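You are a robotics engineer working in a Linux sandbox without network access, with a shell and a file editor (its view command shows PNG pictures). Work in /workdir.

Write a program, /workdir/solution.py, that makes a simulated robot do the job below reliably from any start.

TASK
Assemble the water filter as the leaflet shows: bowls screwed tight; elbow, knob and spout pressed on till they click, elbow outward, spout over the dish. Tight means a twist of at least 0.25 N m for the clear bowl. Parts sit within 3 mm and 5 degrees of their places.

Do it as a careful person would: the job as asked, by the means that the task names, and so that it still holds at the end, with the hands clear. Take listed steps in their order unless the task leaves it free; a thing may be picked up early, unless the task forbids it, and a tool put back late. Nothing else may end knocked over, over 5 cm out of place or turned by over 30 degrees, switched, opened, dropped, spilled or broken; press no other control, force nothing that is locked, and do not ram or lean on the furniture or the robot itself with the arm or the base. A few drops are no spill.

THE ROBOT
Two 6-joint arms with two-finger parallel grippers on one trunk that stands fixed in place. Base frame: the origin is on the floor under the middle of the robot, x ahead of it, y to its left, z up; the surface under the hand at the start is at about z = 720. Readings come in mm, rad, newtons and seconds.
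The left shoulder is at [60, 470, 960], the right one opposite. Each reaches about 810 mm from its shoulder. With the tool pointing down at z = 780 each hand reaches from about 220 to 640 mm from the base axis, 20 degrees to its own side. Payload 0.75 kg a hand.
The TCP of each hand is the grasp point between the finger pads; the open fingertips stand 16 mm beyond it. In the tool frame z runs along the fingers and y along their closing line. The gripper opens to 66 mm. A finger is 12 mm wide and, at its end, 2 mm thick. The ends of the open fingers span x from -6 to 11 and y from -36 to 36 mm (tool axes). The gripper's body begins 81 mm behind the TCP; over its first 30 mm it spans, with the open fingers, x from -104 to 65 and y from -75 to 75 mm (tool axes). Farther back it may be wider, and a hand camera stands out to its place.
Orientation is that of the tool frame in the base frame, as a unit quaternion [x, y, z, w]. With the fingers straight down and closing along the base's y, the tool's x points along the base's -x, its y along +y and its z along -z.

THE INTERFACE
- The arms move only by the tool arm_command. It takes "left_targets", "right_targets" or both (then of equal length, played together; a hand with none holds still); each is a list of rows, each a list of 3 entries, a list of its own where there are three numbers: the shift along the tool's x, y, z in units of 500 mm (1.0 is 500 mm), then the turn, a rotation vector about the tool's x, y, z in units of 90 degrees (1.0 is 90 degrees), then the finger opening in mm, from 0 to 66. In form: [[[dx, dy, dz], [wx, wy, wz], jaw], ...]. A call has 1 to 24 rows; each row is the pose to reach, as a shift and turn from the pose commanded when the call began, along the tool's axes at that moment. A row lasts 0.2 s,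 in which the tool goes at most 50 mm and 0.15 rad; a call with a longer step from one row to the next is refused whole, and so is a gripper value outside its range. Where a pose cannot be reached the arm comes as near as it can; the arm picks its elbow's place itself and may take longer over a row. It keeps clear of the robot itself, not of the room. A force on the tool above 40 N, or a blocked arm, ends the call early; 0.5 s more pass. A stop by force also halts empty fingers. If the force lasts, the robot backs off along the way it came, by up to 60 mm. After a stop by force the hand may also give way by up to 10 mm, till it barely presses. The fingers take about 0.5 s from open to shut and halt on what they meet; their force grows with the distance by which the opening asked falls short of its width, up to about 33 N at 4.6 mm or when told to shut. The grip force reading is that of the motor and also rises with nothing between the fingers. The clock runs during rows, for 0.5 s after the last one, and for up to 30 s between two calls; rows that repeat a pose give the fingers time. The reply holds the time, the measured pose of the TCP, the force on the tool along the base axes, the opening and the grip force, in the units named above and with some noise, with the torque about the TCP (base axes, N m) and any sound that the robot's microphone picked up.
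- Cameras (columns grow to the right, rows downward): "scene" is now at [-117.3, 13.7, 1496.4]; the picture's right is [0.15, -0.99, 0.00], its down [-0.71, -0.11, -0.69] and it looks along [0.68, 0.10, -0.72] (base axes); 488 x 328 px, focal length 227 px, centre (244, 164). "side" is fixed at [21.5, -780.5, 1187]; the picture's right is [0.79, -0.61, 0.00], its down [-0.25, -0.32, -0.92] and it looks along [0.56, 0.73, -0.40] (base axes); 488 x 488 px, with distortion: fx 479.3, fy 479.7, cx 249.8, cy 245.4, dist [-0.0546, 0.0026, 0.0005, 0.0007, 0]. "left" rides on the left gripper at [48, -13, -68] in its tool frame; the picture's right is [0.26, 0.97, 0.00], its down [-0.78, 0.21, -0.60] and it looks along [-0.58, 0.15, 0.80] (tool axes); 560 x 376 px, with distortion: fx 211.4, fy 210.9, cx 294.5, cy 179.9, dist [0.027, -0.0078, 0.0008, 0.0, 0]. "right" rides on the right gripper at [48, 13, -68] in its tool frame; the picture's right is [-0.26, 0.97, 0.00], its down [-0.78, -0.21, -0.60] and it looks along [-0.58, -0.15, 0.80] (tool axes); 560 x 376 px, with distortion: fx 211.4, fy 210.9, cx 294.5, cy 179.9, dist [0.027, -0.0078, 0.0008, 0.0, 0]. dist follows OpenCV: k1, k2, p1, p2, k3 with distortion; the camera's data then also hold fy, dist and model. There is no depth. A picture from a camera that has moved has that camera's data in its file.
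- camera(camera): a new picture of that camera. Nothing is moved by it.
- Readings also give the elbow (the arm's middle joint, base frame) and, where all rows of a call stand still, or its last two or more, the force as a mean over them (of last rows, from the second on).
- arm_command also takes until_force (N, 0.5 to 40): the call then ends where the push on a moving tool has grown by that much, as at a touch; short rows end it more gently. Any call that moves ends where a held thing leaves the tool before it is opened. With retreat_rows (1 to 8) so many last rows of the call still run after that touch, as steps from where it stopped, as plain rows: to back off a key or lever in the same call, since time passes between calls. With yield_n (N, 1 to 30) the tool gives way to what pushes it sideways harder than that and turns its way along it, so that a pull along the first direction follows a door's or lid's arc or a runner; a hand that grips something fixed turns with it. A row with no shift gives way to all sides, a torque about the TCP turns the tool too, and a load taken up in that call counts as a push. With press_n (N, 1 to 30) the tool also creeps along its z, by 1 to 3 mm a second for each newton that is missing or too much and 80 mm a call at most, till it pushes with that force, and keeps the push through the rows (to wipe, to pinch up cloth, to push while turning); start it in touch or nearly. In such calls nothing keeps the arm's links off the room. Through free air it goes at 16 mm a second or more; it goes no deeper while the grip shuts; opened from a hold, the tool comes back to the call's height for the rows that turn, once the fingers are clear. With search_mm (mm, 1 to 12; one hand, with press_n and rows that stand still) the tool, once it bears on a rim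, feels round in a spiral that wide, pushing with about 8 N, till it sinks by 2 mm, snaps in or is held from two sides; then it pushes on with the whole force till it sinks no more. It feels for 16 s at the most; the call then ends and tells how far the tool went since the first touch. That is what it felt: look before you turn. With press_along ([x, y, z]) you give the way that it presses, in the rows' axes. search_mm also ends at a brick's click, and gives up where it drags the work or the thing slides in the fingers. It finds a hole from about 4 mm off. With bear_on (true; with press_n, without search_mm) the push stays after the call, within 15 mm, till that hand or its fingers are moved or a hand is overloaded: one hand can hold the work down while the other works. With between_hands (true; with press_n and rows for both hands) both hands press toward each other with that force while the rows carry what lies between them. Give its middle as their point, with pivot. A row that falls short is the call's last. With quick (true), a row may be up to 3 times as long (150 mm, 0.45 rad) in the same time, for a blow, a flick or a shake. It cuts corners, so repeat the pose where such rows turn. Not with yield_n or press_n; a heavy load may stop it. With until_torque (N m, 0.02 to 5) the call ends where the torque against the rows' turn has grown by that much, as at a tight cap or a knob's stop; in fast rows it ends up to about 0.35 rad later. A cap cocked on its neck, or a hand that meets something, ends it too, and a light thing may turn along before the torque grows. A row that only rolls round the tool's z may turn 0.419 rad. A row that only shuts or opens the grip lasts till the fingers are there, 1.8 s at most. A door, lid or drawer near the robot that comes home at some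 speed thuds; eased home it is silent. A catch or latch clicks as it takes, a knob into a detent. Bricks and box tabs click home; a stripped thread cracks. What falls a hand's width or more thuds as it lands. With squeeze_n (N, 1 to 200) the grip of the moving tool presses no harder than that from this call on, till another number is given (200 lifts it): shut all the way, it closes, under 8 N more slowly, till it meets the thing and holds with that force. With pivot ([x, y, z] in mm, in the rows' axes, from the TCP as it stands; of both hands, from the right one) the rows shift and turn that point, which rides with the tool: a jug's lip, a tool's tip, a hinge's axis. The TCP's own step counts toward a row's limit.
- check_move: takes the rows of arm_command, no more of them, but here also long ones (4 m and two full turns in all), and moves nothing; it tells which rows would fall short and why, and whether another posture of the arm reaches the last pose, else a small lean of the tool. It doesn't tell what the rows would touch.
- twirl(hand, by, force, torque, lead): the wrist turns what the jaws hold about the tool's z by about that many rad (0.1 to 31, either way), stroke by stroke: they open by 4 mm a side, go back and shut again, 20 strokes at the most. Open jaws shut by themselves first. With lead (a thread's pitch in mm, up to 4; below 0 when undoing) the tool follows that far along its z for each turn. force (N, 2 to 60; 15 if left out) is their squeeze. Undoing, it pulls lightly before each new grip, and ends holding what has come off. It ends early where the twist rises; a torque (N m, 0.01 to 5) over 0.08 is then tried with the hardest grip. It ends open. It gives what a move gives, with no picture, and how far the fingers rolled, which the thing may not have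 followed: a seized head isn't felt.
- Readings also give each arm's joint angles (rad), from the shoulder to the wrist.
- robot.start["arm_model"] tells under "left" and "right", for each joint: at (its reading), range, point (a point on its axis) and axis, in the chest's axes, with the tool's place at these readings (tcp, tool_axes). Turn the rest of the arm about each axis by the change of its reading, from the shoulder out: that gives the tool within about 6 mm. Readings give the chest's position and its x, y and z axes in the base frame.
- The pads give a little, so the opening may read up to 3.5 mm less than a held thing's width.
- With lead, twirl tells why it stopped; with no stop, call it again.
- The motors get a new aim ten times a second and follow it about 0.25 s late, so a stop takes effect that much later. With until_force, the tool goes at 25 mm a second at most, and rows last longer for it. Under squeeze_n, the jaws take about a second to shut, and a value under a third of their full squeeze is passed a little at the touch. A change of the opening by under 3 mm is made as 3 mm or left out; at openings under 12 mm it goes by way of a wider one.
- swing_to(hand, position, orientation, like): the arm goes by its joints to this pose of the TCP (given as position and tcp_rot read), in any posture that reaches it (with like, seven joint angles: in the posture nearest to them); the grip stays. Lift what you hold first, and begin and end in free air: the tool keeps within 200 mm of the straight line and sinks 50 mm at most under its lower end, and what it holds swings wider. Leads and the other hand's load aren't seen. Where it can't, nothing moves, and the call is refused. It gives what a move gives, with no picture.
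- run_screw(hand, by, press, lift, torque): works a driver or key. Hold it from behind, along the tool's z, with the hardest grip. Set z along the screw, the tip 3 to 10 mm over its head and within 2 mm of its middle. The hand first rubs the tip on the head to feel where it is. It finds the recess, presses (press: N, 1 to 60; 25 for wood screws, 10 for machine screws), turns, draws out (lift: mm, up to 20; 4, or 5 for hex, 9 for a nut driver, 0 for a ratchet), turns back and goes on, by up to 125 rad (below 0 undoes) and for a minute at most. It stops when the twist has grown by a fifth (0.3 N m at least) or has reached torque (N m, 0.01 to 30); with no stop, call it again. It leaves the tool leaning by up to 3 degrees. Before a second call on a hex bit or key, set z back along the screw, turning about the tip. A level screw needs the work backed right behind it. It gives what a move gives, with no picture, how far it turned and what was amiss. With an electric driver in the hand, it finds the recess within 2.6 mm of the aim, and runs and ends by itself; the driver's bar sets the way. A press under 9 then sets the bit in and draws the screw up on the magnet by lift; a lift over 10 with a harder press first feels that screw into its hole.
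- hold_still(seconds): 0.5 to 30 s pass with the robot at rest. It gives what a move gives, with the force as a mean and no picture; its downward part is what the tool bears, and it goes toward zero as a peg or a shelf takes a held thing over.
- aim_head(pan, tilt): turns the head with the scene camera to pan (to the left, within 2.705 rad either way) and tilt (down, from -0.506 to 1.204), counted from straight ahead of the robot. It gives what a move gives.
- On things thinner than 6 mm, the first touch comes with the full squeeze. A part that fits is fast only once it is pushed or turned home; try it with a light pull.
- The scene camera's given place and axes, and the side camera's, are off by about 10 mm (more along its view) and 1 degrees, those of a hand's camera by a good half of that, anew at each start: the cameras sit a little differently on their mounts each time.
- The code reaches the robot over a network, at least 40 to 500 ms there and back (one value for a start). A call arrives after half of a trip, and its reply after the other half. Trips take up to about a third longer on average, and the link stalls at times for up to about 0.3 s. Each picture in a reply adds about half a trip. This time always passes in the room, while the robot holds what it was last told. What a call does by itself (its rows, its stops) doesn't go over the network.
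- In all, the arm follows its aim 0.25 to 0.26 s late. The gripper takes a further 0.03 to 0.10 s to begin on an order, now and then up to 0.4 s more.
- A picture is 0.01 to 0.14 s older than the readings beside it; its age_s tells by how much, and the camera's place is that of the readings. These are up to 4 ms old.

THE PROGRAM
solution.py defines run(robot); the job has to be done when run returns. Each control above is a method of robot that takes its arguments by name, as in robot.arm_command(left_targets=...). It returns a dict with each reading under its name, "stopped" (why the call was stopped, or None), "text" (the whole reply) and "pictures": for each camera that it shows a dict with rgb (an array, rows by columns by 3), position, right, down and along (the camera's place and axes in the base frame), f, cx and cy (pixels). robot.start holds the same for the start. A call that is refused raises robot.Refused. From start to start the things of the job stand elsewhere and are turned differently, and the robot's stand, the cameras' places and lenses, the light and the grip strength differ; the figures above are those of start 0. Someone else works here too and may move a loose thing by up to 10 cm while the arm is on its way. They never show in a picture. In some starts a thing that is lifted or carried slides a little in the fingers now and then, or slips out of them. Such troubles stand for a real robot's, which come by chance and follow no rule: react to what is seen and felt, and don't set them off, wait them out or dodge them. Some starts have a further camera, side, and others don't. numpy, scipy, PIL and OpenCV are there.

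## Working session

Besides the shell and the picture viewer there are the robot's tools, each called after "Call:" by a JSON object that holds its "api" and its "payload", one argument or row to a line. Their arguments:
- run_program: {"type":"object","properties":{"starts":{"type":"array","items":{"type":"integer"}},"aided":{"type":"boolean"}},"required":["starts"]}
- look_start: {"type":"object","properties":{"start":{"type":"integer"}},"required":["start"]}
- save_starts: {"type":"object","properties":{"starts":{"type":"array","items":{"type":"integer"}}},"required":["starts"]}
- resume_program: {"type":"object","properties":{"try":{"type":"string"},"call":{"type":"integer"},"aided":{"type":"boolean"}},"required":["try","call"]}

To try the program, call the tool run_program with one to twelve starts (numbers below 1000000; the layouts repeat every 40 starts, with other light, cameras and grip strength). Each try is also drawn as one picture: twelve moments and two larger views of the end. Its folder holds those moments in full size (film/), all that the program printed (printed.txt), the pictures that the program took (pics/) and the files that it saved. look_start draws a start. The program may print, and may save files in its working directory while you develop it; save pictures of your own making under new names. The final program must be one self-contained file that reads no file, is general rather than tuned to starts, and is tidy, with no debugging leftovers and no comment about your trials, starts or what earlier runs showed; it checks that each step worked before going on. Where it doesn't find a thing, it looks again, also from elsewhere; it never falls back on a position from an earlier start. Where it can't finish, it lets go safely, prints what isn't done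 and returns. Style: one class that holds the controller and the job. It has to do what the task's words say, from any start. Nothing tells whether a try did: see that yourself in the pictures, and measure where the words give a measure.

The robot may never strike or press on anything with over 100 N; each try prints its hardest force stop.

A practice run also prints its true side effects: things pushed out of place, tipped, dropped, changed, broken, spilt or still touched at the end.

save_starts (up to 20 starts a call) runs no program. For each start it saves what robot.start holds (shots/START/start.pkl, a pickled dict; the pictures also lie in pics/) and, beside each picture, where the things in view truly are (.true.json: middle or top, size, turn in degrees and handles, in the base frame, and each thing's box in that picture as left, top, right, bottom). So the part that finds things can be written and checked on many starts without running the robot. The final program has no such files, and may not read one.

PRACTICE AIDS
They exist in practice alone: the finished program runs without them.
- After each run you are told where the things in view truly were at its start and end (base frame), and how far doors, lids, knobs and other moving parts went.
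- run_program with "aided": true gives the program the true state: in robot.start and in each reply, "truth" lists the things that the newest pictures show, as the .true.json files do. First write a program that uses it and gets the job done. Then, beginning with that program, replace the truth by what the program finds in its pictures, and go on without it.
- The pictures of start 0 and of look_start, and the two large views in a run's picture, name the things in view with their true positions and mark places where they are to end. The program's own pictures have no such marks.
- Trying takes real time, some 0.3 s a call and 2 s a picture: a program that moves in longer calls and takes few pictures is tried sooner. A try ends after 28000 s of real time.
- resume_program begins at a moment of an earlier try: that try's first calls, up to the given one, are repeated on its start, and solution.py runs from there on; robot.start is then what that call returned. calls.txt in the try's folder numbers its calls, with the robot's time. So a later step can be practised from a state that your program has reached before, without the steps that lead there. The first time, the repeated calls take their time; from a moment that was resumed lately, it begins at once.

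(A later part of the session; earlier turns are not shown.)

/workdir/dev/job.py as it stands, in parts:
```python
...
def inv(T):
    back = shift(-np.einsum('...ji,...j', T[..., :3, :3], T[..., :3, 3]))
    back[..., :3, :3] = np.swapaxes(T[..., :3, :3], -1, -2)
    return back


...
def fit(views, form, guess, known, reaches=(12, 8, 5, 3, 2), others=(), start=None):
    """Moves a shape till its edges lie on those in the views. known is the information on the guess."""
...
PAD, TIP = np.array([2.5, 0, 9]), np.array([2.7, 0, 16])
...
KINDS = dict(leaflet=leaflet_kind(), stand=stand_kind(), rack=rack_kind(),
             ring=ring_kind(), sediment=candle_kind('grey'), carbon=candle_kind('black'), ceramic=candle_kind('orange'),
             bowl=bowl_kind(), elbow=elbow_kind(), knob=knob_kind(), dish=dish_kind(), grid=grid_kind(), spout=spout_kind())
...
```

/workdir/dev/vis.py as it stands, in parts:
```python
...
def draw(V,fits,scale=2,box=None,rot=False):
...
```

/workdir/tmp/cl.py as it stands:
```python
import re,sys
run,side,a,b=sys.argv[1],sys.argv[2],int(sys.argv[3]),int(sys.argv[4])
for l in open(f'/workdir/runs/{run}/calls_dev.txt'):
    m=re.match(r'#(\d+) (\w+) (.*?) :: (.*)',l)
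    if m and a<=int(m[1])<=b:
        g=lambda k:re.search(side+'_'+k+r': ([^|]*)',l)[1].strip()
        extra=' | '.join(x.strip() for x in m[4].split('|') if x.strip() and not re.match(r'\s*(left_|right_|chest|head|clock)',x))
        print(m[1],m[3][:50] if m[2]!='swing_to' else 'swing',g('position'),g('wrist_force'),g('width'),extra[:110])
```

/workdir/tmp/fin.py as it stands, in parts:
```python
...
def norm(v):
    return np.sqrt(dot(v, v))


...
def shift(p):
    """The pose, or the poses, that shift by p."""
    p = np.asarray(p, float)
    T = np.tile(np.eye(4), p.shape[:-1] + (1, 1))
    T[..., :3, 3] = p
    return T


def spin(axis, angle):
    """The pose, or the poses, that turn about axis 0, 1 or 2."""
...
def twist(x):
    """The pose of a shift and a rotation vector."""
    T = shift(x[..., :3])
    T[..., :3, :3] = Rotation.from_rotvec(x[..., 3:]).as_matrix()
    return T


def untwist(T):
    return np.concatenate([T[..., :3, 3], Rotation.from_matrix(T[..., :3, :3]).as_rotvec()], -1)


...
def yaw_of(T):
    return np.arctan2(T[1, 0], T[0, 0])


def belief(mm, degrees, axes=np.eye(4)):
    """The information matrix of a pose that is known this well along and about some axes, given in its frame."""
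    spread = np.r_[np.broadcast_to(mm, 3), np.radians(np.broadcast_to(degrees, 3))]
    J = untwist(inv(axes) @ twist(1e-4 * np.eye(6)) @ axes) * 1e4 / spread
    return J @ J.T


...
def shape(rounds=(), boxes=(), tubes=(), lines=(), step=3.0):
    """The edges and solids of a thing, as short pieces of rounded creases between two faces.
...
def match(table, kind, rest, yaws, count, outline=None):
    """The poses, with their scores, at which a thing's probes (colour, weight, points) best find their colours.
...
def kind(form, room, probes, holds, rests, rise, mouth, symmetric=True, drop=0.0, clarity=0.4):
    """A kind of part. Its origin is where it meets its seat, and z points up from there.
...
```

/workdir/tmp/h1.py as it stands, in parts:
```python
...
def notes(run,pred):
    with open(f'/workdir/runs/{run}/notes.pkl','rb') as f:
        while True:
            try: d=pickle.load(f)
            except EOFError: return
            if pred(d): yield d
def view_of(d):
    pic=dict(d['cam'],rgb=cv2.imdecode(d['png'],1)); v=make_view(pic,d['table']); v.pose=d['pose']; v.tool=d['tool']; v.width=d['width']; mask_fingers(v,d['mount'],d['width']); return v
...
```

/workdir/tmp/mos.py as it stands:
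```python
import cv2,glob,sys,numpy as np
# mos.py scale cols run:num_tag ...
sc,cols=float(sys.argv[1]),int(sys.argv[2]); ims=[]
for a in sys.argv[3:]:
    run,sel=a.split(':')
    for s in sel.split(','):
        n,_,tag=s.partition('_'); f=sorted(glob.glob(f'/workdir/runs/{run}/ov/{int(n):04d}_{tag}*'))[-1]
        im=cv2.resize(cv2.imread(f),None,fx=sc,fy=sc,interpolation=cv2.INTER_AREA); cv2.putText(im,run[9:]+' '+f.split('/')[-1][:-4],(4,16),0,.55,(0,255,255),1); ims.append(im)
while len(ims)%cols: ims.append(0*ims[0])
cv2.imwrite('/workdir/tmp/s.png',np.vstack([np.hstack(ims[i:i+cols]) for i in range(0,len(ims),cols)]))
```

View /workdir/tmp/s.png

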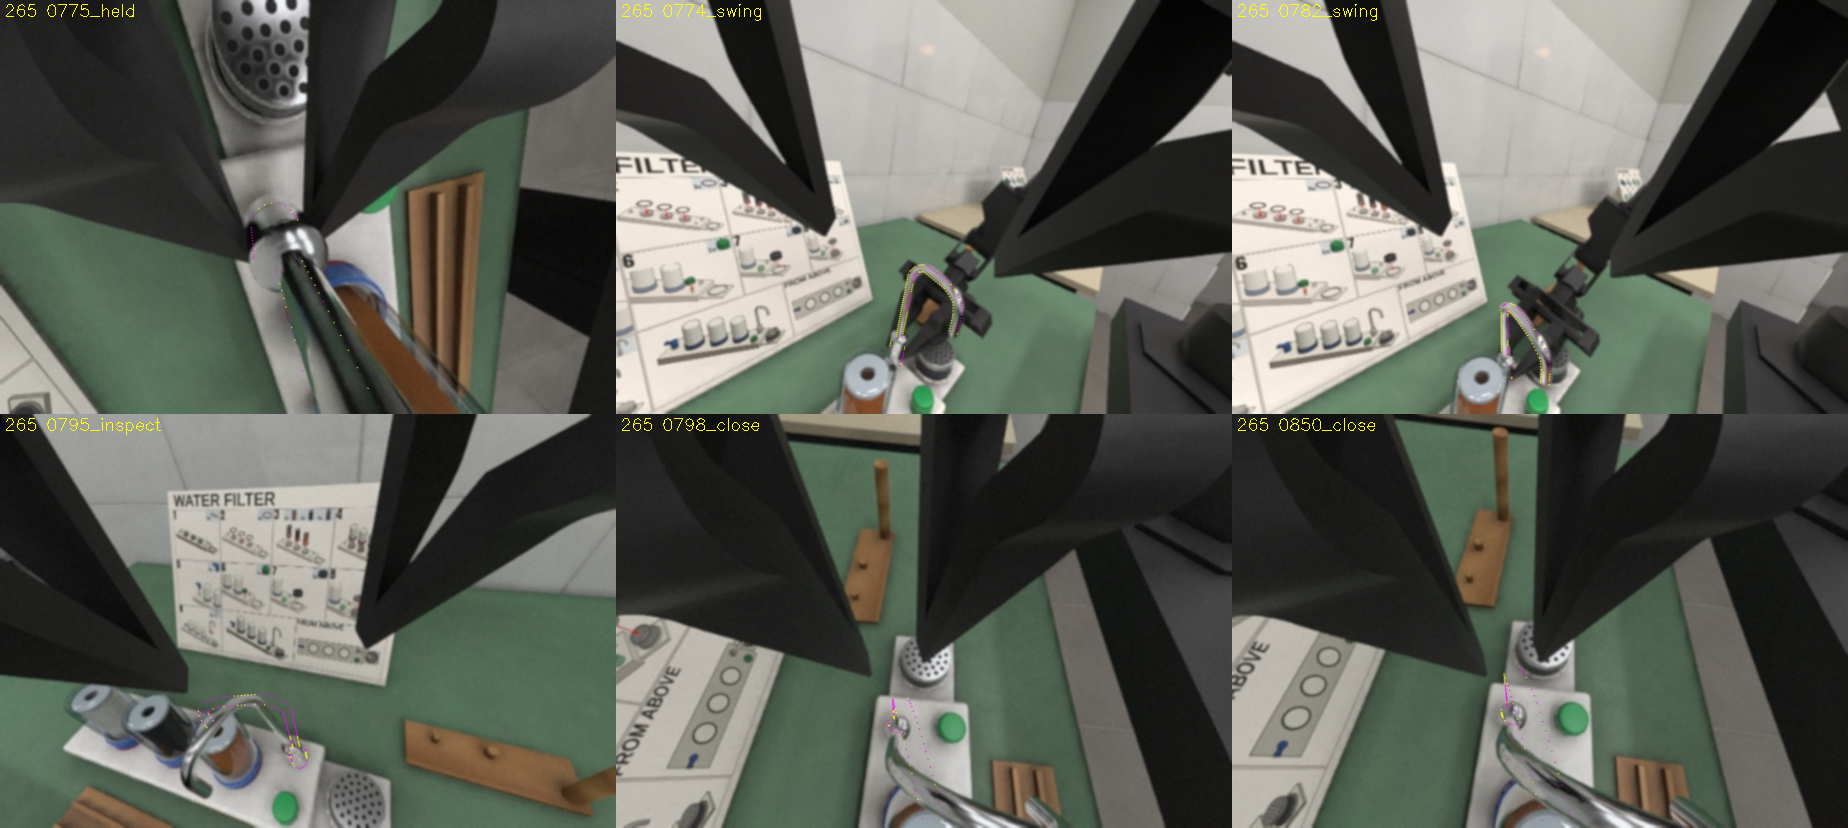

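```bash
cd /workdir && grep -B6 -A8 'slipped' runs/052_start273/log.txt | cut -c1-150; grep -h -B3 'slipped' runs/052_start26[0-9]/log.txt runs/052_start270/log.txt | grep -v settled| cut -c1-130; python3 tmp/cl.py 052_start265 right 778 785 | cut -c1-260
```

```text
#230 move carbon left 0.68 39.41 40.00 40 True
#233 close carbon 0.89 132 [1.45 -0.79 -0.31 -0.39 -0.38 -3.7]
#235 close carbon 0.88 126 [0.06 -0.17 -1.26 0.01 0.00 -0.01]
#237 settled 1 [1.01 0.52 0.50 -0.02 -0.05 0.26]
#238 gripped [36.2] [33.5]
#240 held carbon 0.22 29 [17.9 1.20 -8.7 1.08 -10.0 -0.11] [36.5]
#241 trouble the load has slipped out of the fingers
#249 base 0.92 885 [0.38 -0.51 -0.55 -0.02 0.05 -0.01]
#297 found carbon 1.11 0.78 [550.9 151.2 740.5 -2.22 0.01 2.21]
#297 move carbon left 4.77 15.00 0.00 40 False
#301 close carbon 0.91 58 [-0.07 -0.74 -1.45 -0.18 0.02 0.00]
#303 close carbon 0.84 53 [0.19 -0.18 0.13 0.04 0.27 -0.00]
#306 settled 2 [0.46 0.42 0.27 -0.11 -0.17 0.09]
#307 gripped [38.2] [33.3]
#309 held carbon 0.90 43 [2.17 -0.13 -0.41 0.15 -0.76 0.01] [38.2]
#355 close bowl 0.56 121 [-0.41 -0.08 0.17 0.50 -0.54 0.01]
#358 gripped [49.7] [33.0]
#359 trouble the load has slipped out of the fingers
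--
#900 lowered spout [-0.70 -1.55 9.8 0.27 0.09 0.04] [-0.30 0.10 5.0]
#901 push 10 [1.20 2.80 11.1] [484.5 -57.1 890.6] False None
#902 trouble the load has slipped out of the fingers
--
#691 gripped [33.8] [32.6]
#693 held elbow 0.99 91 [0.20 0.37 1.30 0.90 -0.93 0.54] [33.8]
#695 trouble the load has slipped out of the fingers
--
#278 close bowl 0.65 142 [0.03 -0.04 -0.14 -0.19 -0.15 -0.00]
#282 gripped [51.3] [31.4]
#283 trouble the load has slipped out of the fingers
--
#255 close bowl 0.57 125 [0.23 0.12 -0.00 -0.18 -0.06 -0.00]
#259 gripped [49.7] [32.7]
#260 trouble the load has slipped out of the fingers
778 {'right_targets': 1} [407.2, -221.2, 795.0] [0.3, 0.7, 1.1] 21.2 right joints allow a turn about the tool's z of: [2.443, -3.491]
779 {'right_targets': 5} [407.1, -221.8, 784.0] [-3.1, -0.6, 1.6] 21.2 right joints allow a turn about the tool's z of: [2.443, -3.491]
780 {'right_targets': 9, 'press_n': 4, 'press_along':  [408.4, -220.3, 781.3] [-4.0, -2.4, 5.4] 21.2 right joints allow a turn about the tool's z of: [2.443, -3.491]
781 {'right_targets': 13, 'press_n': 6, 'press_along': [406.5, -216.4, 775.1] [-2.0, -0.2, 4.5] 21.2 right joints allow a turn about the tool's z of: [2.618, -3.491]
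783 {'right_targets': 1} [408.2, -218.6, 774.1] [-1.4, 0.0, 1.4] 31.1 right joints allow a turn about the tool's z of: [2.618, -3.491]
784 {'right_targets': 6} [403.2, -266.9, 804.0] [3.2, 0.3, -2.7] 31.1 right joints allow a turn about the tool's z of: [2.443, -3.491]
785 swing [402.6, -267.4, 803.2] [0.2, 0.5, -0.9] 31.1 
```

```bash
cd /workdir && python3 tmp/mos.py 0.55 3 052_start273:233_close,235_close,240_held; grep -h -A1 'close carbon' runs/0{46,48,52}_*/log.txt | grep -c . ; grep -h -A3 'close carbon' runs/0{46,48,52}_*/log.txt | grep gripped | awk '{print $3}' | sort | tr '\n' ' '; python3 tmp/cl.py 052_start273 left 236 242 | cut -c1-260
```

```text
135
[35.7] [35.7] [35.8] [35.8] [35.8] [35.8] [35.9] [35.9] [36.0] [36.1] [36.2] [36.3] [36.3] [36.4] [36.7] [36.8] [37.1] [38.0] [38.0] [38.1] [38.1] [38.1] [38.2] [38.2] [38.2] [38.3] [38.3] [38.4] [38.5] [38.5] [38.5] [38.5] [38.5] [38.6] 236 {'left_targets': 5} [398.0, 422.3, 802.1] [3.8, -1.1, -0.9] 51.4 left joints allow a turn about the tool's z of: [2.967, -2.967]
237 {'left_targets': 1} [393.4, 422.9, 798.2] [4.0, -0.6, -1.5] 51.4 left joints allow a turn about the tool's z of: [3.142, -2.967]
238 {'left_targets': 1, 'squeeze_n': 200} [393.3, 422.7, 798.3] [1.6, 0.1, 0.3] 36.2 left joints allow a turn about the tool's z of: [3.142, -2.967]
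239 {'left_targets': 5} [395.8, 422.2, 839.1] [1.2, 0.7, -2.8] 36.5 left joints allow a turn about the tool's z of: [3.142, -2.967]
241 {'left_targets': 24} [542.2, 197.0, 952.7] [2.1, -2.0, 1.0] 0.0 left joints allow a turn about the tool's z of: [2.094, -4.014] | stopped in row 19 (left hand): the held thin
242 {'left_targets': 19} [353.9, 515.7, 1029.0] [3.2, -0.1, -0.4] 0.0 left joints allow a turn about the tool's z of: [2.967, -2.967]
```

View /workdir/tmp/s.png

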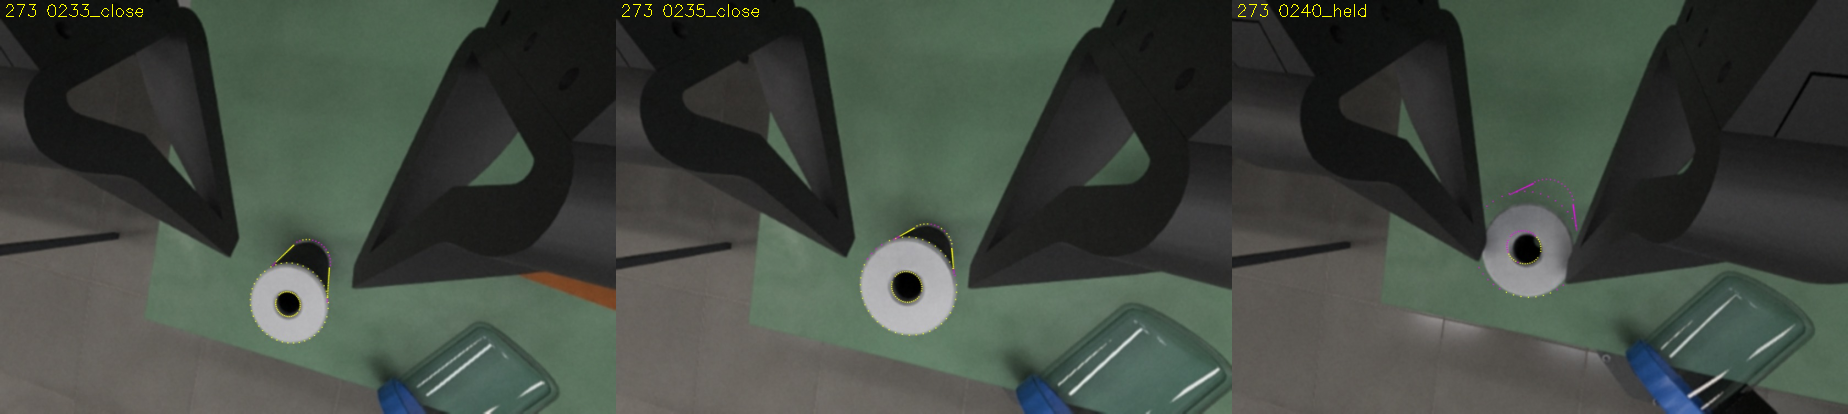

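```bash
cd /workdir && cat > tmp/l5.py <<'E'
import glob,re,sys,numpy as np,collections
rows=collections.defaultdict(list); odd=[]
for f in sorted(glob.glob('runs/0[3-9][0-9]_*/log.txt')):
    if int(f[5:8])<39: continue
    L=[l for l in open(f) if not re.match(r'#\d+ (settled|base|weak)',l)]
    for i,l in enumerate(L):
        m=re.match(r'#(\d+) held (\w+) ([\d.]+) (\d+) \[(.*?)\] \[(.*?)\]',l)
        if not m: continue
        first='gripped' in L[i-1]; n,name,sh,c,d,w=m.groups(); d=np.array(d.split(),float); sh=float(sh)
        rows[name,first].append((sh,np.linalg.norm(d[:3]),np.linalg.norm(d[3:])))
        lim=dict(bowl=.27,spout=.36).get(name,.4)
        if name not in('spout',) and (sh<=lim or np.linalg.norm(d[:3])>7 or np.linalg.norm(d[3:])>9):
            nxt=next((x.strip()[:60] for x in L[i+1:i+12] if 'trouble' in x),'')
            odd.append(f"{f[5:-8]} #{n} {name} {'1st' if first else '2nd'} {sh} {c} {d.round().astype(int).tolist()} {w} {nxt}")
for k,v in sorted(rows.items()):
    v=np.array(v); print(k,len(v),'share',np.percentile(v[:,0],[2,10,50]).round(2),'mm',np.percentile(v[:,1],[50,90,98]).round(1),'deg',np.percentile(v[:,2],[50,90,98]).round(1))
print(len(odd)); print('\n'.join(odd))
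E
python3 tmp/l5.py; grep -h -B1 slipped runs/0{39,46,48,52}_*/log.txt | grep -v -- '^--\|slipped' | awk '{print $2,$3}' | sed 's/\[.*//' | sort | uniq -c
```

```text
('bowl', False) 173 share [0.28 0.4  0.53] mm [0.9 2.9 5.4] deg [0.6 1.7 3.1]
('bowl', True) 175 share [0.33 0.46 0.58] mm [1.6 2.7 5.1] deg [0.8 2.  3.3]
('carbon', False) 59 share [0.63 0.76 0.86] mm [0.7 3.3 4.7] deg [0.3 2.2 2.9]
('carbon', True) 53 share [0.62 0.76 0.93] mm [ 1.9  6.9 10.3] deg [0.6 3.9 5.9]
('ceramic', False) 54 share [0.68 0.76 0.84] mm [0.7 4.  7.1] deg [0.4 2.5 4.1]
('ceramic', True) 53 share [0.78 0.81 0.89] mm [1.5 3.9 5. ] deg [0.5 2.4 3.6]
('dish', False) 45 share [0.65 0.73 0.79] mm [0.3 0.5 0.8] deg [0.4 0.8 1.6]
('dish', True) 45 share [0.82 0.83 0.91] mm [0.6 1.3 2.1] deg [0.7 1.3 1.8]
('elbow', False) 132 share [0.59 0.68 0.88] mm [0.3 1.3 2.7] deg [0.5 1.5 6.7]
('elbow', True) 133 share [0.67 0.72 0.89] mm [1.1 2.3 3.1] deg [1.1 2.2 4.2]
('grid', False) 44 share [0.78 0.85 0.93] mm [0.5 1.1 1.3] deg [0.5 0.9 1.6]
('grid', True) 46 share [0.79 0.84 0.97] mm [0.4 1.1 1.5] deg [0.5 1.  1.7]
('knob', False) 54 share [0.8  0.85 0.92] mm [0.3 1.  2. ] deg [0.3 0.8 1.7]
('knob', True) 51 share [0.76 0.82 0.92] mm [0.9 1.9 2.4] deg [1.  2.  2.3]
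('ring', False) 152 share [0.49 0.54 0.62] mm [0.3 1.1 2. ] deg [0.7 2.3 3.4]
('ring', True) 155 share [0.49 0.55 0.71] mm [1.1 1.9 2.5] deg [0.9 2.1 3.2]
('sediment', False) 49 share [0.51 0.63 0.72] mm [0.4 3.8 6.8] deg [0.3 2.6 3.8]
('sediment', True) 49 share [0.63 0.85 0.92] mm [1.1 4.6 7. ] deg [0.4 2.4 3.6]
('spout', False) 146 share [0.26 0.42 0.59] mm [0.6 1.6 3.1] deg [0.7 1.9 4.6]
('spout', True) 151 share [0.4  0.48 0.62] mm [1.3 3.3 4.2] deg [1.2 2.2 4.2]
20
039_start156 #274 carbon 1st 0.94 61 [-8, 0, -1, 0, 4, 0] 37.2 
039_start182 #638 elbow 2nd 0.68 52 [2, 0, -1, 0, -10, 0] 17.4 
039_start184 #321 ceramic 2nd 0.95 53 [-2, 8, 0, 5, 2, 0] 38.2 
039_start185 #235 carbon 1st 0.98 52 [-6, 4, -1, 2, 4, 0] 35.9 
039_start186 #853 elbow 2nd 0.77 57 [0, -3, 1, -11, -1, 0] 33.9 
041_start203 #230 carbon 1st 0.92 61 [3, -6, -1, -4, -2, 0] 37.7 #230 trouble there is no free way for the arm
046_start211 #270 ceramic 2nd 0.86 55 [-2, 7, -1, 4, 1, 0] 36.1 
046_start211 #575 bowl 2nd 0.0 0 [0, 0, 0, 0, 0, 0] 51.4 
046_start216 #313 bowl 2nd 0.42 92 [5, -2, -7, -1, -4, 0] 49.4 
046_start218 #666 elbow 1st 0.93 78 [0, -3, 0, -9, 0, -1] 34.0 
046_start219 #197 sediment 1st 0.92 59 [-2, -7, -1, -4, 1, 0] 36.6 
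048_start233 #204 carbon 1st 0.98 59 [-10, 0, -1, 0, 6, 0] 35.7 
048_start234 #238 carbon 1st 0.9 60 [-7, -4, -1, -2, 4, 0] 38.5 
048_start238 #377 bowl 1st 0.08 17 [10, 2, 0, 2, -8, 0] 50.0 #385 trouble the arm cannot go there
048_start238 #380 bowl 2nd 0.14 31 [10, 1, -3, 1, -9, 0] 50.0 #385 trouble the arm cannot go there
048_start238 #533 bowl 1st 0.29 23 [10, 0, -4, 0, -6, 0] 50.0 
048_start238 #536 bowl 2nd 0.19 15 [3, 0, 0, 0, -2, 0] 50.0 
052_start263 #186 sediment 1st 0.93 62 [0, -7, 0, -4, 0, 0] 38.4 
052_start265 #517 bowl 2nd 0.27 61 [4, 1, 0, 0, -2, 0] 51.3 
052_start273 #240 carbon 1st 0.22 29 [18, 1, -9, 1, -10, 0] 36.5 #241 trouble the load has slipped out of the fingers
      6 gripped 
      1 held bowl
      1 held carbon
      2 held elbow
      1 lowered spout
      1 push 10
```

```bash
cd /workdir && cat > tmp/l6.py <<'E'
import glob,re,sys,numpy as np
for r in sys.argv[1:]:
  for f in sorted(glob.glob(f'runs/{r}_*/log.txt')):
    out=[];last=None
    for l in open(f):
        if 'spout' not in l and 'swing' not in l and not(out and 'push' in l): continue
        m=re.match(r'#(\d+) (\w+) (.*)',l); n,k,rest=m.groups()
        v=[np.array(x.split(),float) for x in re.findall(r'\[(.*?)\]',rest)]
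        if k=='lowered':
            s=f'({np.hypot(*v[0][:2]):.0f},{v[0][2]:.1f},t{np.hypot(*v[0][3:5]):.0f},F{np.hypot(*v[1][:2]):.0f})'
            if v[0][2]>19 or s==last: continue
            last=s; out.append(s)
        elif k=='swing': a=rest.split(); out.append(f'sw{float(a[2]):.0f}'+('' if float(a[0])>.28 and float(a[1])>.48 else '?'))
        elif k=='inspect': out.append(f'I[{rest.split()[1]} z{v[0][2]:.0f} t{np.hypot(*v[0][3:5]):.0f} y{v[0][5]:.0f}]')
        elif k=='move': out.append('|'+('M' if 'True' in rest else 'm')+rest.split()[4][:2])
        elif k=='trouble': out.append('T')
        elif k=='push' and 'True' in rest: out.append('click')
    print(f[5:-8],' '.join(out)[:330])
E
python3 tmp/l6.py 049 052
```

```text
Traceback (most recent call last):
  File "/workdir/tmp/l6.py", line 8, in <module>
    v=[np.array(x.split(),float) for x in re.findall(r'\[(.*?)\]',rest)]
       ~~~~~~~~^^^^^^^^^^^^^^^^^
ValueError: could not convert string to float: '425.0,'
```

```bash
cd /workdir && sed -i "s/if 'spout' not in l and/if 'truth' in l or 'spout' not in l and/" tmp/l6.py && python3 tmp/l6.py 049 052
```

```text
049_start210 |M48 sw-14? (1,16.7,t0,F7) (2,4.3,t0,F0) sw-14? (1,3.7,t1,F6) I[0.66 z1 t0 y-20] (2,2.4,t0,F3) click I[0.65 z2 t1 y2]
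049_start230 |m2. |M54 T |m23 |M54 sw-3 (2,-4.1,t0,F10) sw-2 (7,-4.6,t3,F4) sw1 (0,19.0,t0,F1) (2,-4.1,t0,F8) sw-1 (7,-5.3,t1,F3) sw0 (2,-5.0,t1,F9) sw-4 (7,-3.5,t5,F5) T |M60 sw-7 (2,-1.4,t1,F9) sw-0 (3,-1.9,t1,F6) I[0.68 z2 t1 y-57] (6,6.3,t1,F2) click I[0.64 z2 t1 y1]
049_start233 |M60 sw-1 (3,16.5,t1,F5) (4,10.8,t1,F2) sw-26 (3,11.7,t25,F4) sw3 T |M54 sw2 (16,11.3,t1,F1) |M60 T |m16 |M54 sw-6 (1,1.8,t1,F8) sw1 (1,0.8,t1,F9) I[0.62 z2 t0 y-38] (2,3.6,t1,F2) click I[0.66 z-1 t1 y3]
049_start241 |m7. |M54 sw-14 (1,6.9,t0,F9) sw10 (4,0.3,t10,F5) I[0.68 z-0 t2 y-176] (5,1.1,t1,F2) click I[0.63 z-1 t1 y1]
049_start242 |m7. |M54 sw-20 (3,15.2,t1,F4) (4,8.7,t1,F1) sw1 (2,0.3,t1,F5) I[0.62 z2 t0 y-43] (2,0.8,t1,F3) click I[0.59 z1 t1 y1]
049_start244 |M54 sw-14? (2,9.7,t0,F4) sw-14? (2,-1.0,t0,F5) I[0.67 z0 t1 y-87] (1,5.0,t0,F1) click I[0.61 z2 t1 y1]
049_start246 |M60 sw1 (2,-0.1,t0,F6) sw5 (3,-1.5,t5,F6) I[0.62 z2 t0 y-43] (2,4.2,t0,F2) click I[0.64 z2 t1 y1]
049_start247 |m7. |M54 sw-17 (1,17.9,t0,F1) (4,17.4,t1,F5) (14,16.5,t1,F4) sw1 (1,18.1,t0,F2) (2,15.2,t1,F7) (1,3.2,t1,F2) sw4 (3,2.5,t5,F6) I[0.66 z0 t1 y-42] (5,2.0,t0,F5) click I[0.67 z1 t1 y3]
049_start249 |M48 sw-11? (1,19.0,t0,F5) (6,14.7,t1,F4) (8,6.7,t2,F2) sw-10? (0,18.7,t0,F1) (3,6.4,t1,F5) sw-14? (10,4.1,t2,F1) sw-8? (5,6.7,t1,F6) sw-12? (11,3.4,t12,F2) T |M54 sw-1 (1,13.8,t0,F6) (3,0.1,t2,F1) sw4 (3,-1.1,t3,F4) I[0.70 z1 t0 y-119] (1,4.3,t0,F1) click I[0.71 z-0 t1 y3]
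049_start258 |m2. |M54 sw-14? (2,9.2,t1,F4) sw-14? (3,-3.5,t1,F2) I[0.62 z3 t1 y-71] (2,4.6,t1,F3) click I[0.64 z2 t0 y-1]
052_start260 |m12 |M54 sw-3 (2,11.8,t1,F6) (2,-0.0,t2,F3) sw1 (3,-1.3,t3,F7) I[0.54 z2 t0 y-44] (5,2.3,t1,F2) click I[0.62 z1 t1 y1]
052_start261 |M54 sw-1 (4,11.6,t1,F3) (1,-2.1,t1,F1) sw-2 (2,-2.8,t2,F7) I[0.71 z2 t1 y-147] I[0.62 z0 t0 y95] I[0.72 z-0 t0 y24] (2,9.8,t0,F0) I[0.47 z2 t2 y10] T I[0.55 z1 t2 y13] T I[0.55 z1 t2 y13] T I[0.67 z3 t1 y11] (3,5.6,t1,F1) click I[0.59 z1 t1 y1]
052_start262 |M54 sw1 (2,0.0,t1,F7) sw1 (3,-1.0,t1,F8) I[0.61 z2 t0 y-28] (4,0.8,t1,F7) click I[0.67 z2 t0 y0]
052_start263 |m12 |M54 sw-4 (2,1.6,t0,F4) sw-1 (3,-0.7,t1,F4) I[0.57 z0 t1 y-30] (3,1.5,t1,F4) click I[0.63 z2 t0 y0]
052_start264 |m7. |M54 sw2 (1,-3.4,t1,F10) sw-2 (4,-6.3,t3,F8) I[0.61 z0 t0 y-72] (6,5.2,t1,F2) click I[0.64 z2 t0 y2]
052_start265 |M54 sw-2 (1,7.3,t0,F5) sw11 (2,0.9,t11,F2) I[0.40 z-0 t1 y-141] T I[0.37 z-1 t1 y-140] T I[0.39 z1 t1 y-137] T I[0.39 z-1 t0 y-140] T I[0.37 z-1 t1 y-132] T I[0.37 z1 t1 y-138] T
052_start266 |m16 |M54 sw-0 (2,13.7,t1,F6) (1,1.3,t3,F1) sw1 (1,-1.4,t4,F4) I[0.63 z2 t1 y-44] (5,5.8,t2,F4) click I[0.64 z-0 t1 y-3]
052_start269 |m20 |M54 sw0 (3,11.0,t1,F4) sw33 (4,7.3,t33,F2) sw-9? T |M54 sw-18 (2,13.5,t1,F4) (6,7.7,t3,F4) sw-20 (14,8.5,t18,F6) |M48 sw2? T |M54 sw-2 (2,14.3,t0,F4) (5,0.9,t2,F2) sw-4 (6,-0.9,t2,F5) I[0.67 z1 t0 y-43] (2,4.4,t1,F2) click I[0.65 z1 t1 y2]
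052_start270 |m2. |M48 sw4 (2,5.6,t1,F6) sw-3 (2,-4.9,t4,F5) I[0.67 z1 t1 y-58] (5,3.6,t1,F3) click I[0.68 z1 t1 y0]
052_start273 
```

```bash
cd /workdir && python3 tmp/mos.py 0.55 3 052_start262:751_held,753_held,768_inspect; cat tmp/h1.py | head -30; cat tmp/p6.py | head -20; ls runs/052_start265/pics | tail -3; cat runs/052_start265/pics/$(ls runs/052_start265/pics | grep -v true | grep json | tail -1) | head -c 600
```

```text
import sys,pickle,glob; sys.path.insert(0,'/workdir/dev')
from show import *
import job
def notes(run,pred):
    with open(f'/workdir/runs/{run}/notes.pkl','rb') as f:
        while True:
            try: d=pickle.load(f)
            except EOFError: return
            if pred(d): yield d
def view_of(d):
    pic=dict(d['cam'],rgb=cv2.imdecode(d['png'],1)); v=make_view(pic,d['table']); v.pose=d['pose']; v.tool=d['tool']; v.width=d['width']; mask_fingers(v,d['mount'],d['width']); return v
if __name__=='__main__':
    out=[]
    for p in sorted(glob.glob('/workdir/runs/0[34][9016]_*/notes.pkl')):
        run=p.split('/')[-2]
        for d in notes(run,lambda d:d['words'][:2]==('held','spout')): d['run']=run; out.append(d)
    pickle.dump(out,open('/workdir/tmp/held.pkl','wb')); print(len(out),[(d['run'][-4:],d['n'],round(d['width'])) for d in out])
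import sys; sys.path.insert(0,'/workdir/tmp')
from p1 import *
def st(run,n):
    J=job.FilterAssembly.__new__(job.FilterAssembly); J.__dict__.update(pickle.load(open(f'/workdir/runs/{run}/state{n}.pkl','rb')))
    for t in J.things:
        t.kind=KINDS[t.name]
        if t.seat is not None: t.seat=min((s for n,s in STEPS if n==t.name),key=lambda s:norm((s-t.seat).ravel()))
    return J
if __name__=='__main__':
    J=st('041_start202',314); t=J.named('ceramic')[0]; t.pose=twist(np.array([508.8,-42.3,738.6,-1.23,1.19,1.23])); t0=time.time()
    print(J.next_move([t],STEPS[5][1]),time.time()-t0); s=J.plan_shove(t); print(s and (s.arm.name,s.cost,s.way,s.start),time.time()-t0)
    if s:
        t.pose=shift(s.way)@t.pose; print(leg(J.next_move([t],STEPS[5][1])))
    J=st('041_start1008',214); t=J.loose('ring')[0]; t.pose=twist(np.array([375.9,131.8,720.2,0,-0.08,0])); t0=time.time()
    m=J.next_move([t],STEPS[2][1]); print(m and (leg(m),m.stopover),time.time()-t0)
957_right.png
959_right.json
959_right.png
{"position": [401.8, -179.9, 989.7], "right": [0.9863, 0.1592, -0.0434], "down": [0.1625, -0.8925, 0.4208], "along": [0.0283, -0.4221, -0.9061], "f": 211.4, "cx": 294.5, "cy": 179.9, "fy": 210.9, "dist": [0.027, -0.0078, 0.0008, 0.0, 0], "model": "radial", "age_s": 0.108}
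```

View /workdir/tmp/s.png

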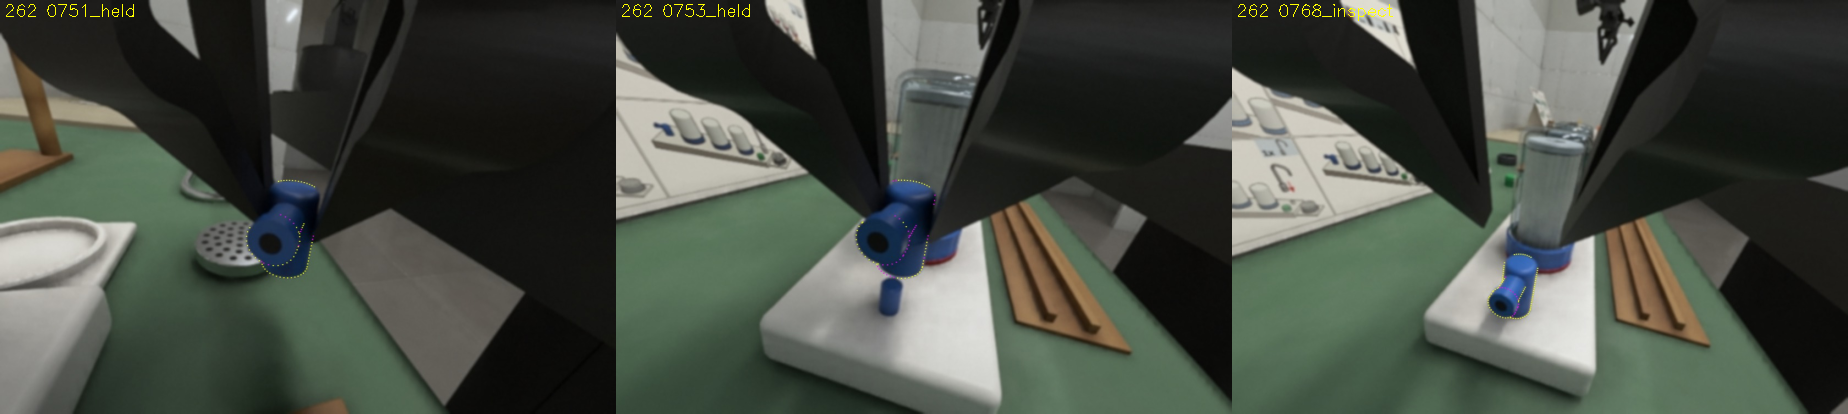

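```bash
cd /workdir && cat > tmp/h5.py <<'E'
import sys; sys.path.insert(0,'/workdir/tmp')
from h1 import *
import collections
st=collections.defaultdict(list)
for p in sorted(glob.glob('/workdir/runs/0[45][82]_*/notes.pkl')):
    run=p.split('/')[-2]
    for d in notes(run,lambda d:d['words'][0]=='held' and d['words'][1]!='spout'):
        name=d['words'][1]; v=view_of(d); kind=KINDS[name]
        guess=d['fit']@inv(twist(d['words'][4]/[1,1,1,57,57,57])); pads=inv(inv(v.tool)@guess)@shift(PAD)
        old=max([fit([v],kind.form,guess,belief((3,.4,3),(1.5,5,1.5),pads),r) for r in((4,3,2),(16,9,5,3,2))],key=lambda r:r.count)
        new=fit([v],kind.form,old.pose,belief((6,.4,6),8,pads),(9,5,3,2))
        e=untwist(inv(old.pose)@new.pose)*[1,1,1,57,57,57]
        st[name].append((new.count/max(old.count,1),norm(e[:3]),norm(e[3:])))
        if new.count>1.12*old.count+2: print(run,d['n'],name,f'{old.share:.2f} {old.count} -> {new.share:.2f} {new.count}',e.round(1))
for k,v in st.items(): v=np.array(v); print(k,len(v),np.percentile(v,[50,90],axis=0).round(2).tolist())
E
time python3 tmp/h5.py
```

```text
048_start231 126 ring 0.69 38 -> 0.84 47 [-0.7  0.1  0.4  0.6 -4.3 -0.8]
048_start233 841 elbow 0.50 37 -> 0.62 45 [-0.9  0.8 -7.6 -2.1  2.7 -1. ]
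048_start233 941 grid 0.74 26 -> 0.89 32 [ 0.2  0.  -0.4  0.2 -0.7 -0. ]
048_start238 377 bowl 0.08 17 -> 0.10 22 [ 3.   0.2  0.2  0.2 -2.2  0.5]
048_start238 380 bowl 0.14 31 -> 0.17 38 [-0.9 -3.1 -0.1 -2.1  0.4  1. ]
052_start266 460 bowl 0.28 13 -> 0.37 17 [ 1.4 -0.5 -0.1 -0.2 -0.9  0.8]
052_start273 240 carbon 0.22 29 -> 0.92 60 [-35.5  -2.  -11.5  -1.5  17.6  -0.3]
ring 120 [[1.0, 0.21, 0.76], [1.08, 0.8, 2.75]]
sediment 38 [[1.0, 0.05, 0.11], [1.03, 1.15, 1.17]]
carbon 50 [[1.0, 0.38, 0.46], [1.03, 3.29, 2.02]]
ceramic 42 [[1.0, 0.15, 0.14], [1.02, 1.34, 0.84]]
bowl 138 [[1.0, 0.1, 0.54], [1.04, 0.75, 1.92]]
elbow 97 [[1.0, 0.11, 0.78], [1.04, 0.97, 2.86]]
knob 36 [[1.0, 0.22, 0.84], [1.03, 0.43, 1.92]]
dish 36 [[1.0, 0.03, 0.09], [1.01, 0.14, 0.29]]
grid 36 [[1.0, 0.11, 0.3], [1.04, 0.53, 0.97]]
real	0m13.745s
user	0m12.892s
sys	0m0.973s
```

```bash
cd /workdir && cat > tmp/h6.py <<'E'
import sys; sys.path.insert(0,'/workdir/tmp')
from h1 import *
ims=[]
for d in notes('052_start262',lambda d:d['words'][0]=='held' and d['n'] in(751,753)):
    v=view_of(d); kind=KINDS['elbow']
    guess=d['fit']@inv(twist(d['words'][4]/[1,1,1,57,57,57])); pads=inv(inv(v.tool)@guess)@shift(PAD)
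    best=None
    for yaw in range(-12,13,4):
        r=fit([v],kind.form,guess@spin(2,np.radians(yaw)),belief((6,.4,6),8,pads),(5,3,2))
        print(d['n'],yaw,round(r.share,2),r.count,(untwist(inv(guess)@r.pose)*[1,1,1,57,57,57]).round(1))
        if best is None or r.count>best.count: best=r
    im=draw(v,[best],6)[::-1,::-1]; ims.append(im[900:1600,1200:1900])
cv2.imwrite('/workdir/tmp/s.png',np.hstack(ims)[...,::-1])
E
python3 tmp/h6.py
```

```text
751 -12 0.62 50 [-0.1 -0.2 -0.6 -1.  -0.1 -4.9]
751 -8 0.67 53 [-0.1 -0.2 -0.5 -0.8  0.4 -2.6]
751 -4 0.86 67 [-0.3 -0.1 -0.5 -0.6  1.1 -0.9]
751 0 0.84 66 [-0.2 -0.1 -0.5 -0.1  1.  -0.5]
751 4 0.84 66 [-0.2 -0.1 -0.5  0.1  1.  -0.2]
751 8 0.59 50 [-0.2 -0.1 -0.5 -0.2  0.7  7.8]
751 12 0.43 37 [-0.1 -0.1 -0.5 -0.1 -0.  11. ]
753 -12 0.6 47 [-0.7 -0.2 -0.4 -1.3  0.2 -8.5]
753 -8 0.61 48 [-0.7 -0.2 -0.4 -0.9  0.7 -6.5]
753 -4 0.57 45 [-0.7 -0.  -0.4 -0.1  0.8 -5.8]
753 0 0.59 47 [-0.7 -0.  -0.4  0.4  0.8 -5.3]
753 4 0.52 44 [-1.  -0.3 -0.1 -1.1  4.1  6.6]
753 8 0.55 47 [-0.7 -0.2 -0.4 -0.5  0.9  6.9]
753 12 0.43 38 [-0.6 -0.  -0.4 -0.   0.3 12.7]
```

View /workdir/tmp/s.png

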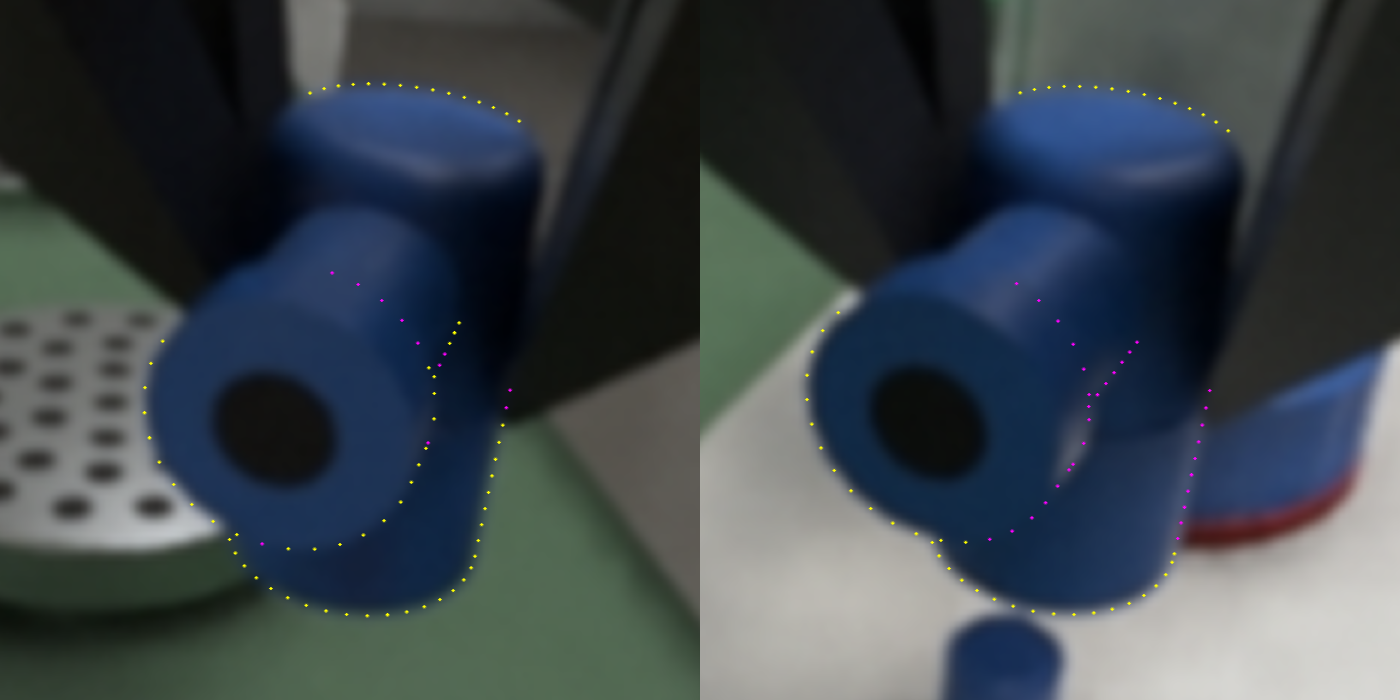

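```bash
cd /workdir && cat > tmp/h7.py <<'E'
import sys; sys.path.insert(0,'/workdir/tmp')
from h1 import *
def form(b): return shape([((0, 0, 0), Z, 31, 9.6, 5, 0.7, 'blue', 'sf'), ((0, 0, 24), Z, 10, 9.6, 0, 3, 'blue', 't'),
                  ((0, 0, 24.8), X, 21.2, 6.1, 0, 0, 'blue', 's'), ((21.2, 0, 24.8), X, 5.1, 7.3, b, 0.7, 'blue blue black', 'sftT')], step=1.5)
F=[KINDS['elbow'].form,form(3.55)]; out=[]
for p in sorted(glob.glob('/workdir/runs/0[45][182]_*/notes.pkl')):
    run=p.split('/')[-2]
    for d in notes(run,lambda d:d['words'][:2]==('held','elbow')):
        t=[t for t in d['truth'] or [] if 'elbow' in t['name']]
        if d['fit'][2,2]<0.97 or not t: continue
        v=view_of(d); guess=d['fit']@inv(twist(d['words'][4]/[1,1,1,57,57,57])); pads=inv(inv(v.tool)@guess)@shift(PAD); row=[]
        for f in F:
            old=max([fit([v],f,guess,belief((3,.4,3),(1.5,5,1.5),pads),r) for r in((4,3,2),(16,9,5,3,2))],key=lambda r:r.count)
            new=fit([v],f,old.pose,belief((3,.4,3),(1.5,5,1.5),pads),(4,3,2))
            n2=fit([v],f,old.pose,belief((3,.4,3),5,pads),(4,3,2))
            row+=[(np.degrees(yaw_of(r.pose))-t[0]['yaw']+90)%180-90 for r in(old,new,n2)]
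        out.append(row+[d['width']])
out=np.array(out); out[:,:6]=(out[:,:6]+45)%90-45
for nm,m in (('w19',out[:,6]<25),('w34',out[:,6]>25)):
    o=out[m,:6]; print(nm,len(o),'mean',o.mean(0).round(2),'rms',np.sqrt((o**2).mean(0)).round(2),'max',np.abs(o).max(0).round(1))
print(out[np.abs(out[:,:6]).max(1)>3].round(1))
E
python3 tmp/h7.py
```

```text
w19 30 mean [ 0.21  0.13  0.1   0.1  -0.01 -0.05] rms [0.73 0.6  0.6  0.72 0.65 0.63] max [2.9 1.6 1.7 2.7 1.9 1.7]
w34 31 mean [1.15 1.09 1.06 1.15 1.09 1.06] rms [2.01 2.03 2.37 2.01 2.03 2.37] max [7.  6.9 6.6 7.  6.9 6.6]
[[ 3.4  3.6  4.5  3.4  3.6  4.5 33.8]
 [ 2.9  3.   3.2  2.9  3.   3.2 34.2]
 [ 7.   6.9  6.6  7.   6.9  6.6 33.8]
 [ 2.9  3.   3.4  2.9  3.   3.4 34.3]
 [ 3.   3.   4.   3.   3.   4.  33.8]
 [ 2.7  2.9  4.1  2.7  2.9  4.1 34. ]]
```

```bash
cd /workdir && grep -h 'move elbow' runs/0{39,41,46,48,52}_*/log.txt | awk '{print $8,$9}' | sort | uniq -c; grep -h 'truth.*elbow' runs/0{39,41,46,48,52}_*/log.txt | sed 's/.*\] \(-[0-9.]*\) elbow.*y\(-*[0-9]*\) t.*/\1 \2/' | awk '{printf "%d ", $2-$1}'; grep -l 'move elbow.* 3[46] True' runs/0{39,41,46,48,52}_*/log.txt
```

```text
      7 10.00 19
      1 13.90 36
      7 19 False
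     28 19 True
      4 2.83 36
      3 20.00 19
      1 28.06 36
      1 28.40 36
      7 34 False
     62 36 False
     10 36 True
      1 40.00 19
      6 45.00 36
      5 60.00 36
      1 75.00 36
1 -2 -1 0 0 2 0 1 4 -2 1 0 1 1 0 -1 1 0 -1 0 0 -1 -1 1 0 -1 0 0 -1 1 -3 1 1 0 -1 1 0 -5 1 0 1 1 1 1 runs/039_start156/log.txt
runs/039_start186/log.txt
runs/041_start1005/log.txt
runs/046_start210/log.txt
runs/046_start211/log.txt
runs/046_start214/log.txt
runs/048_start227/log.txt
runs/052_start260/log.txt
runs/052_start263/log.txt
runs/052_start265/log.txt
runs/052_start266/log.txt
runs/052_start270/log.txt
```

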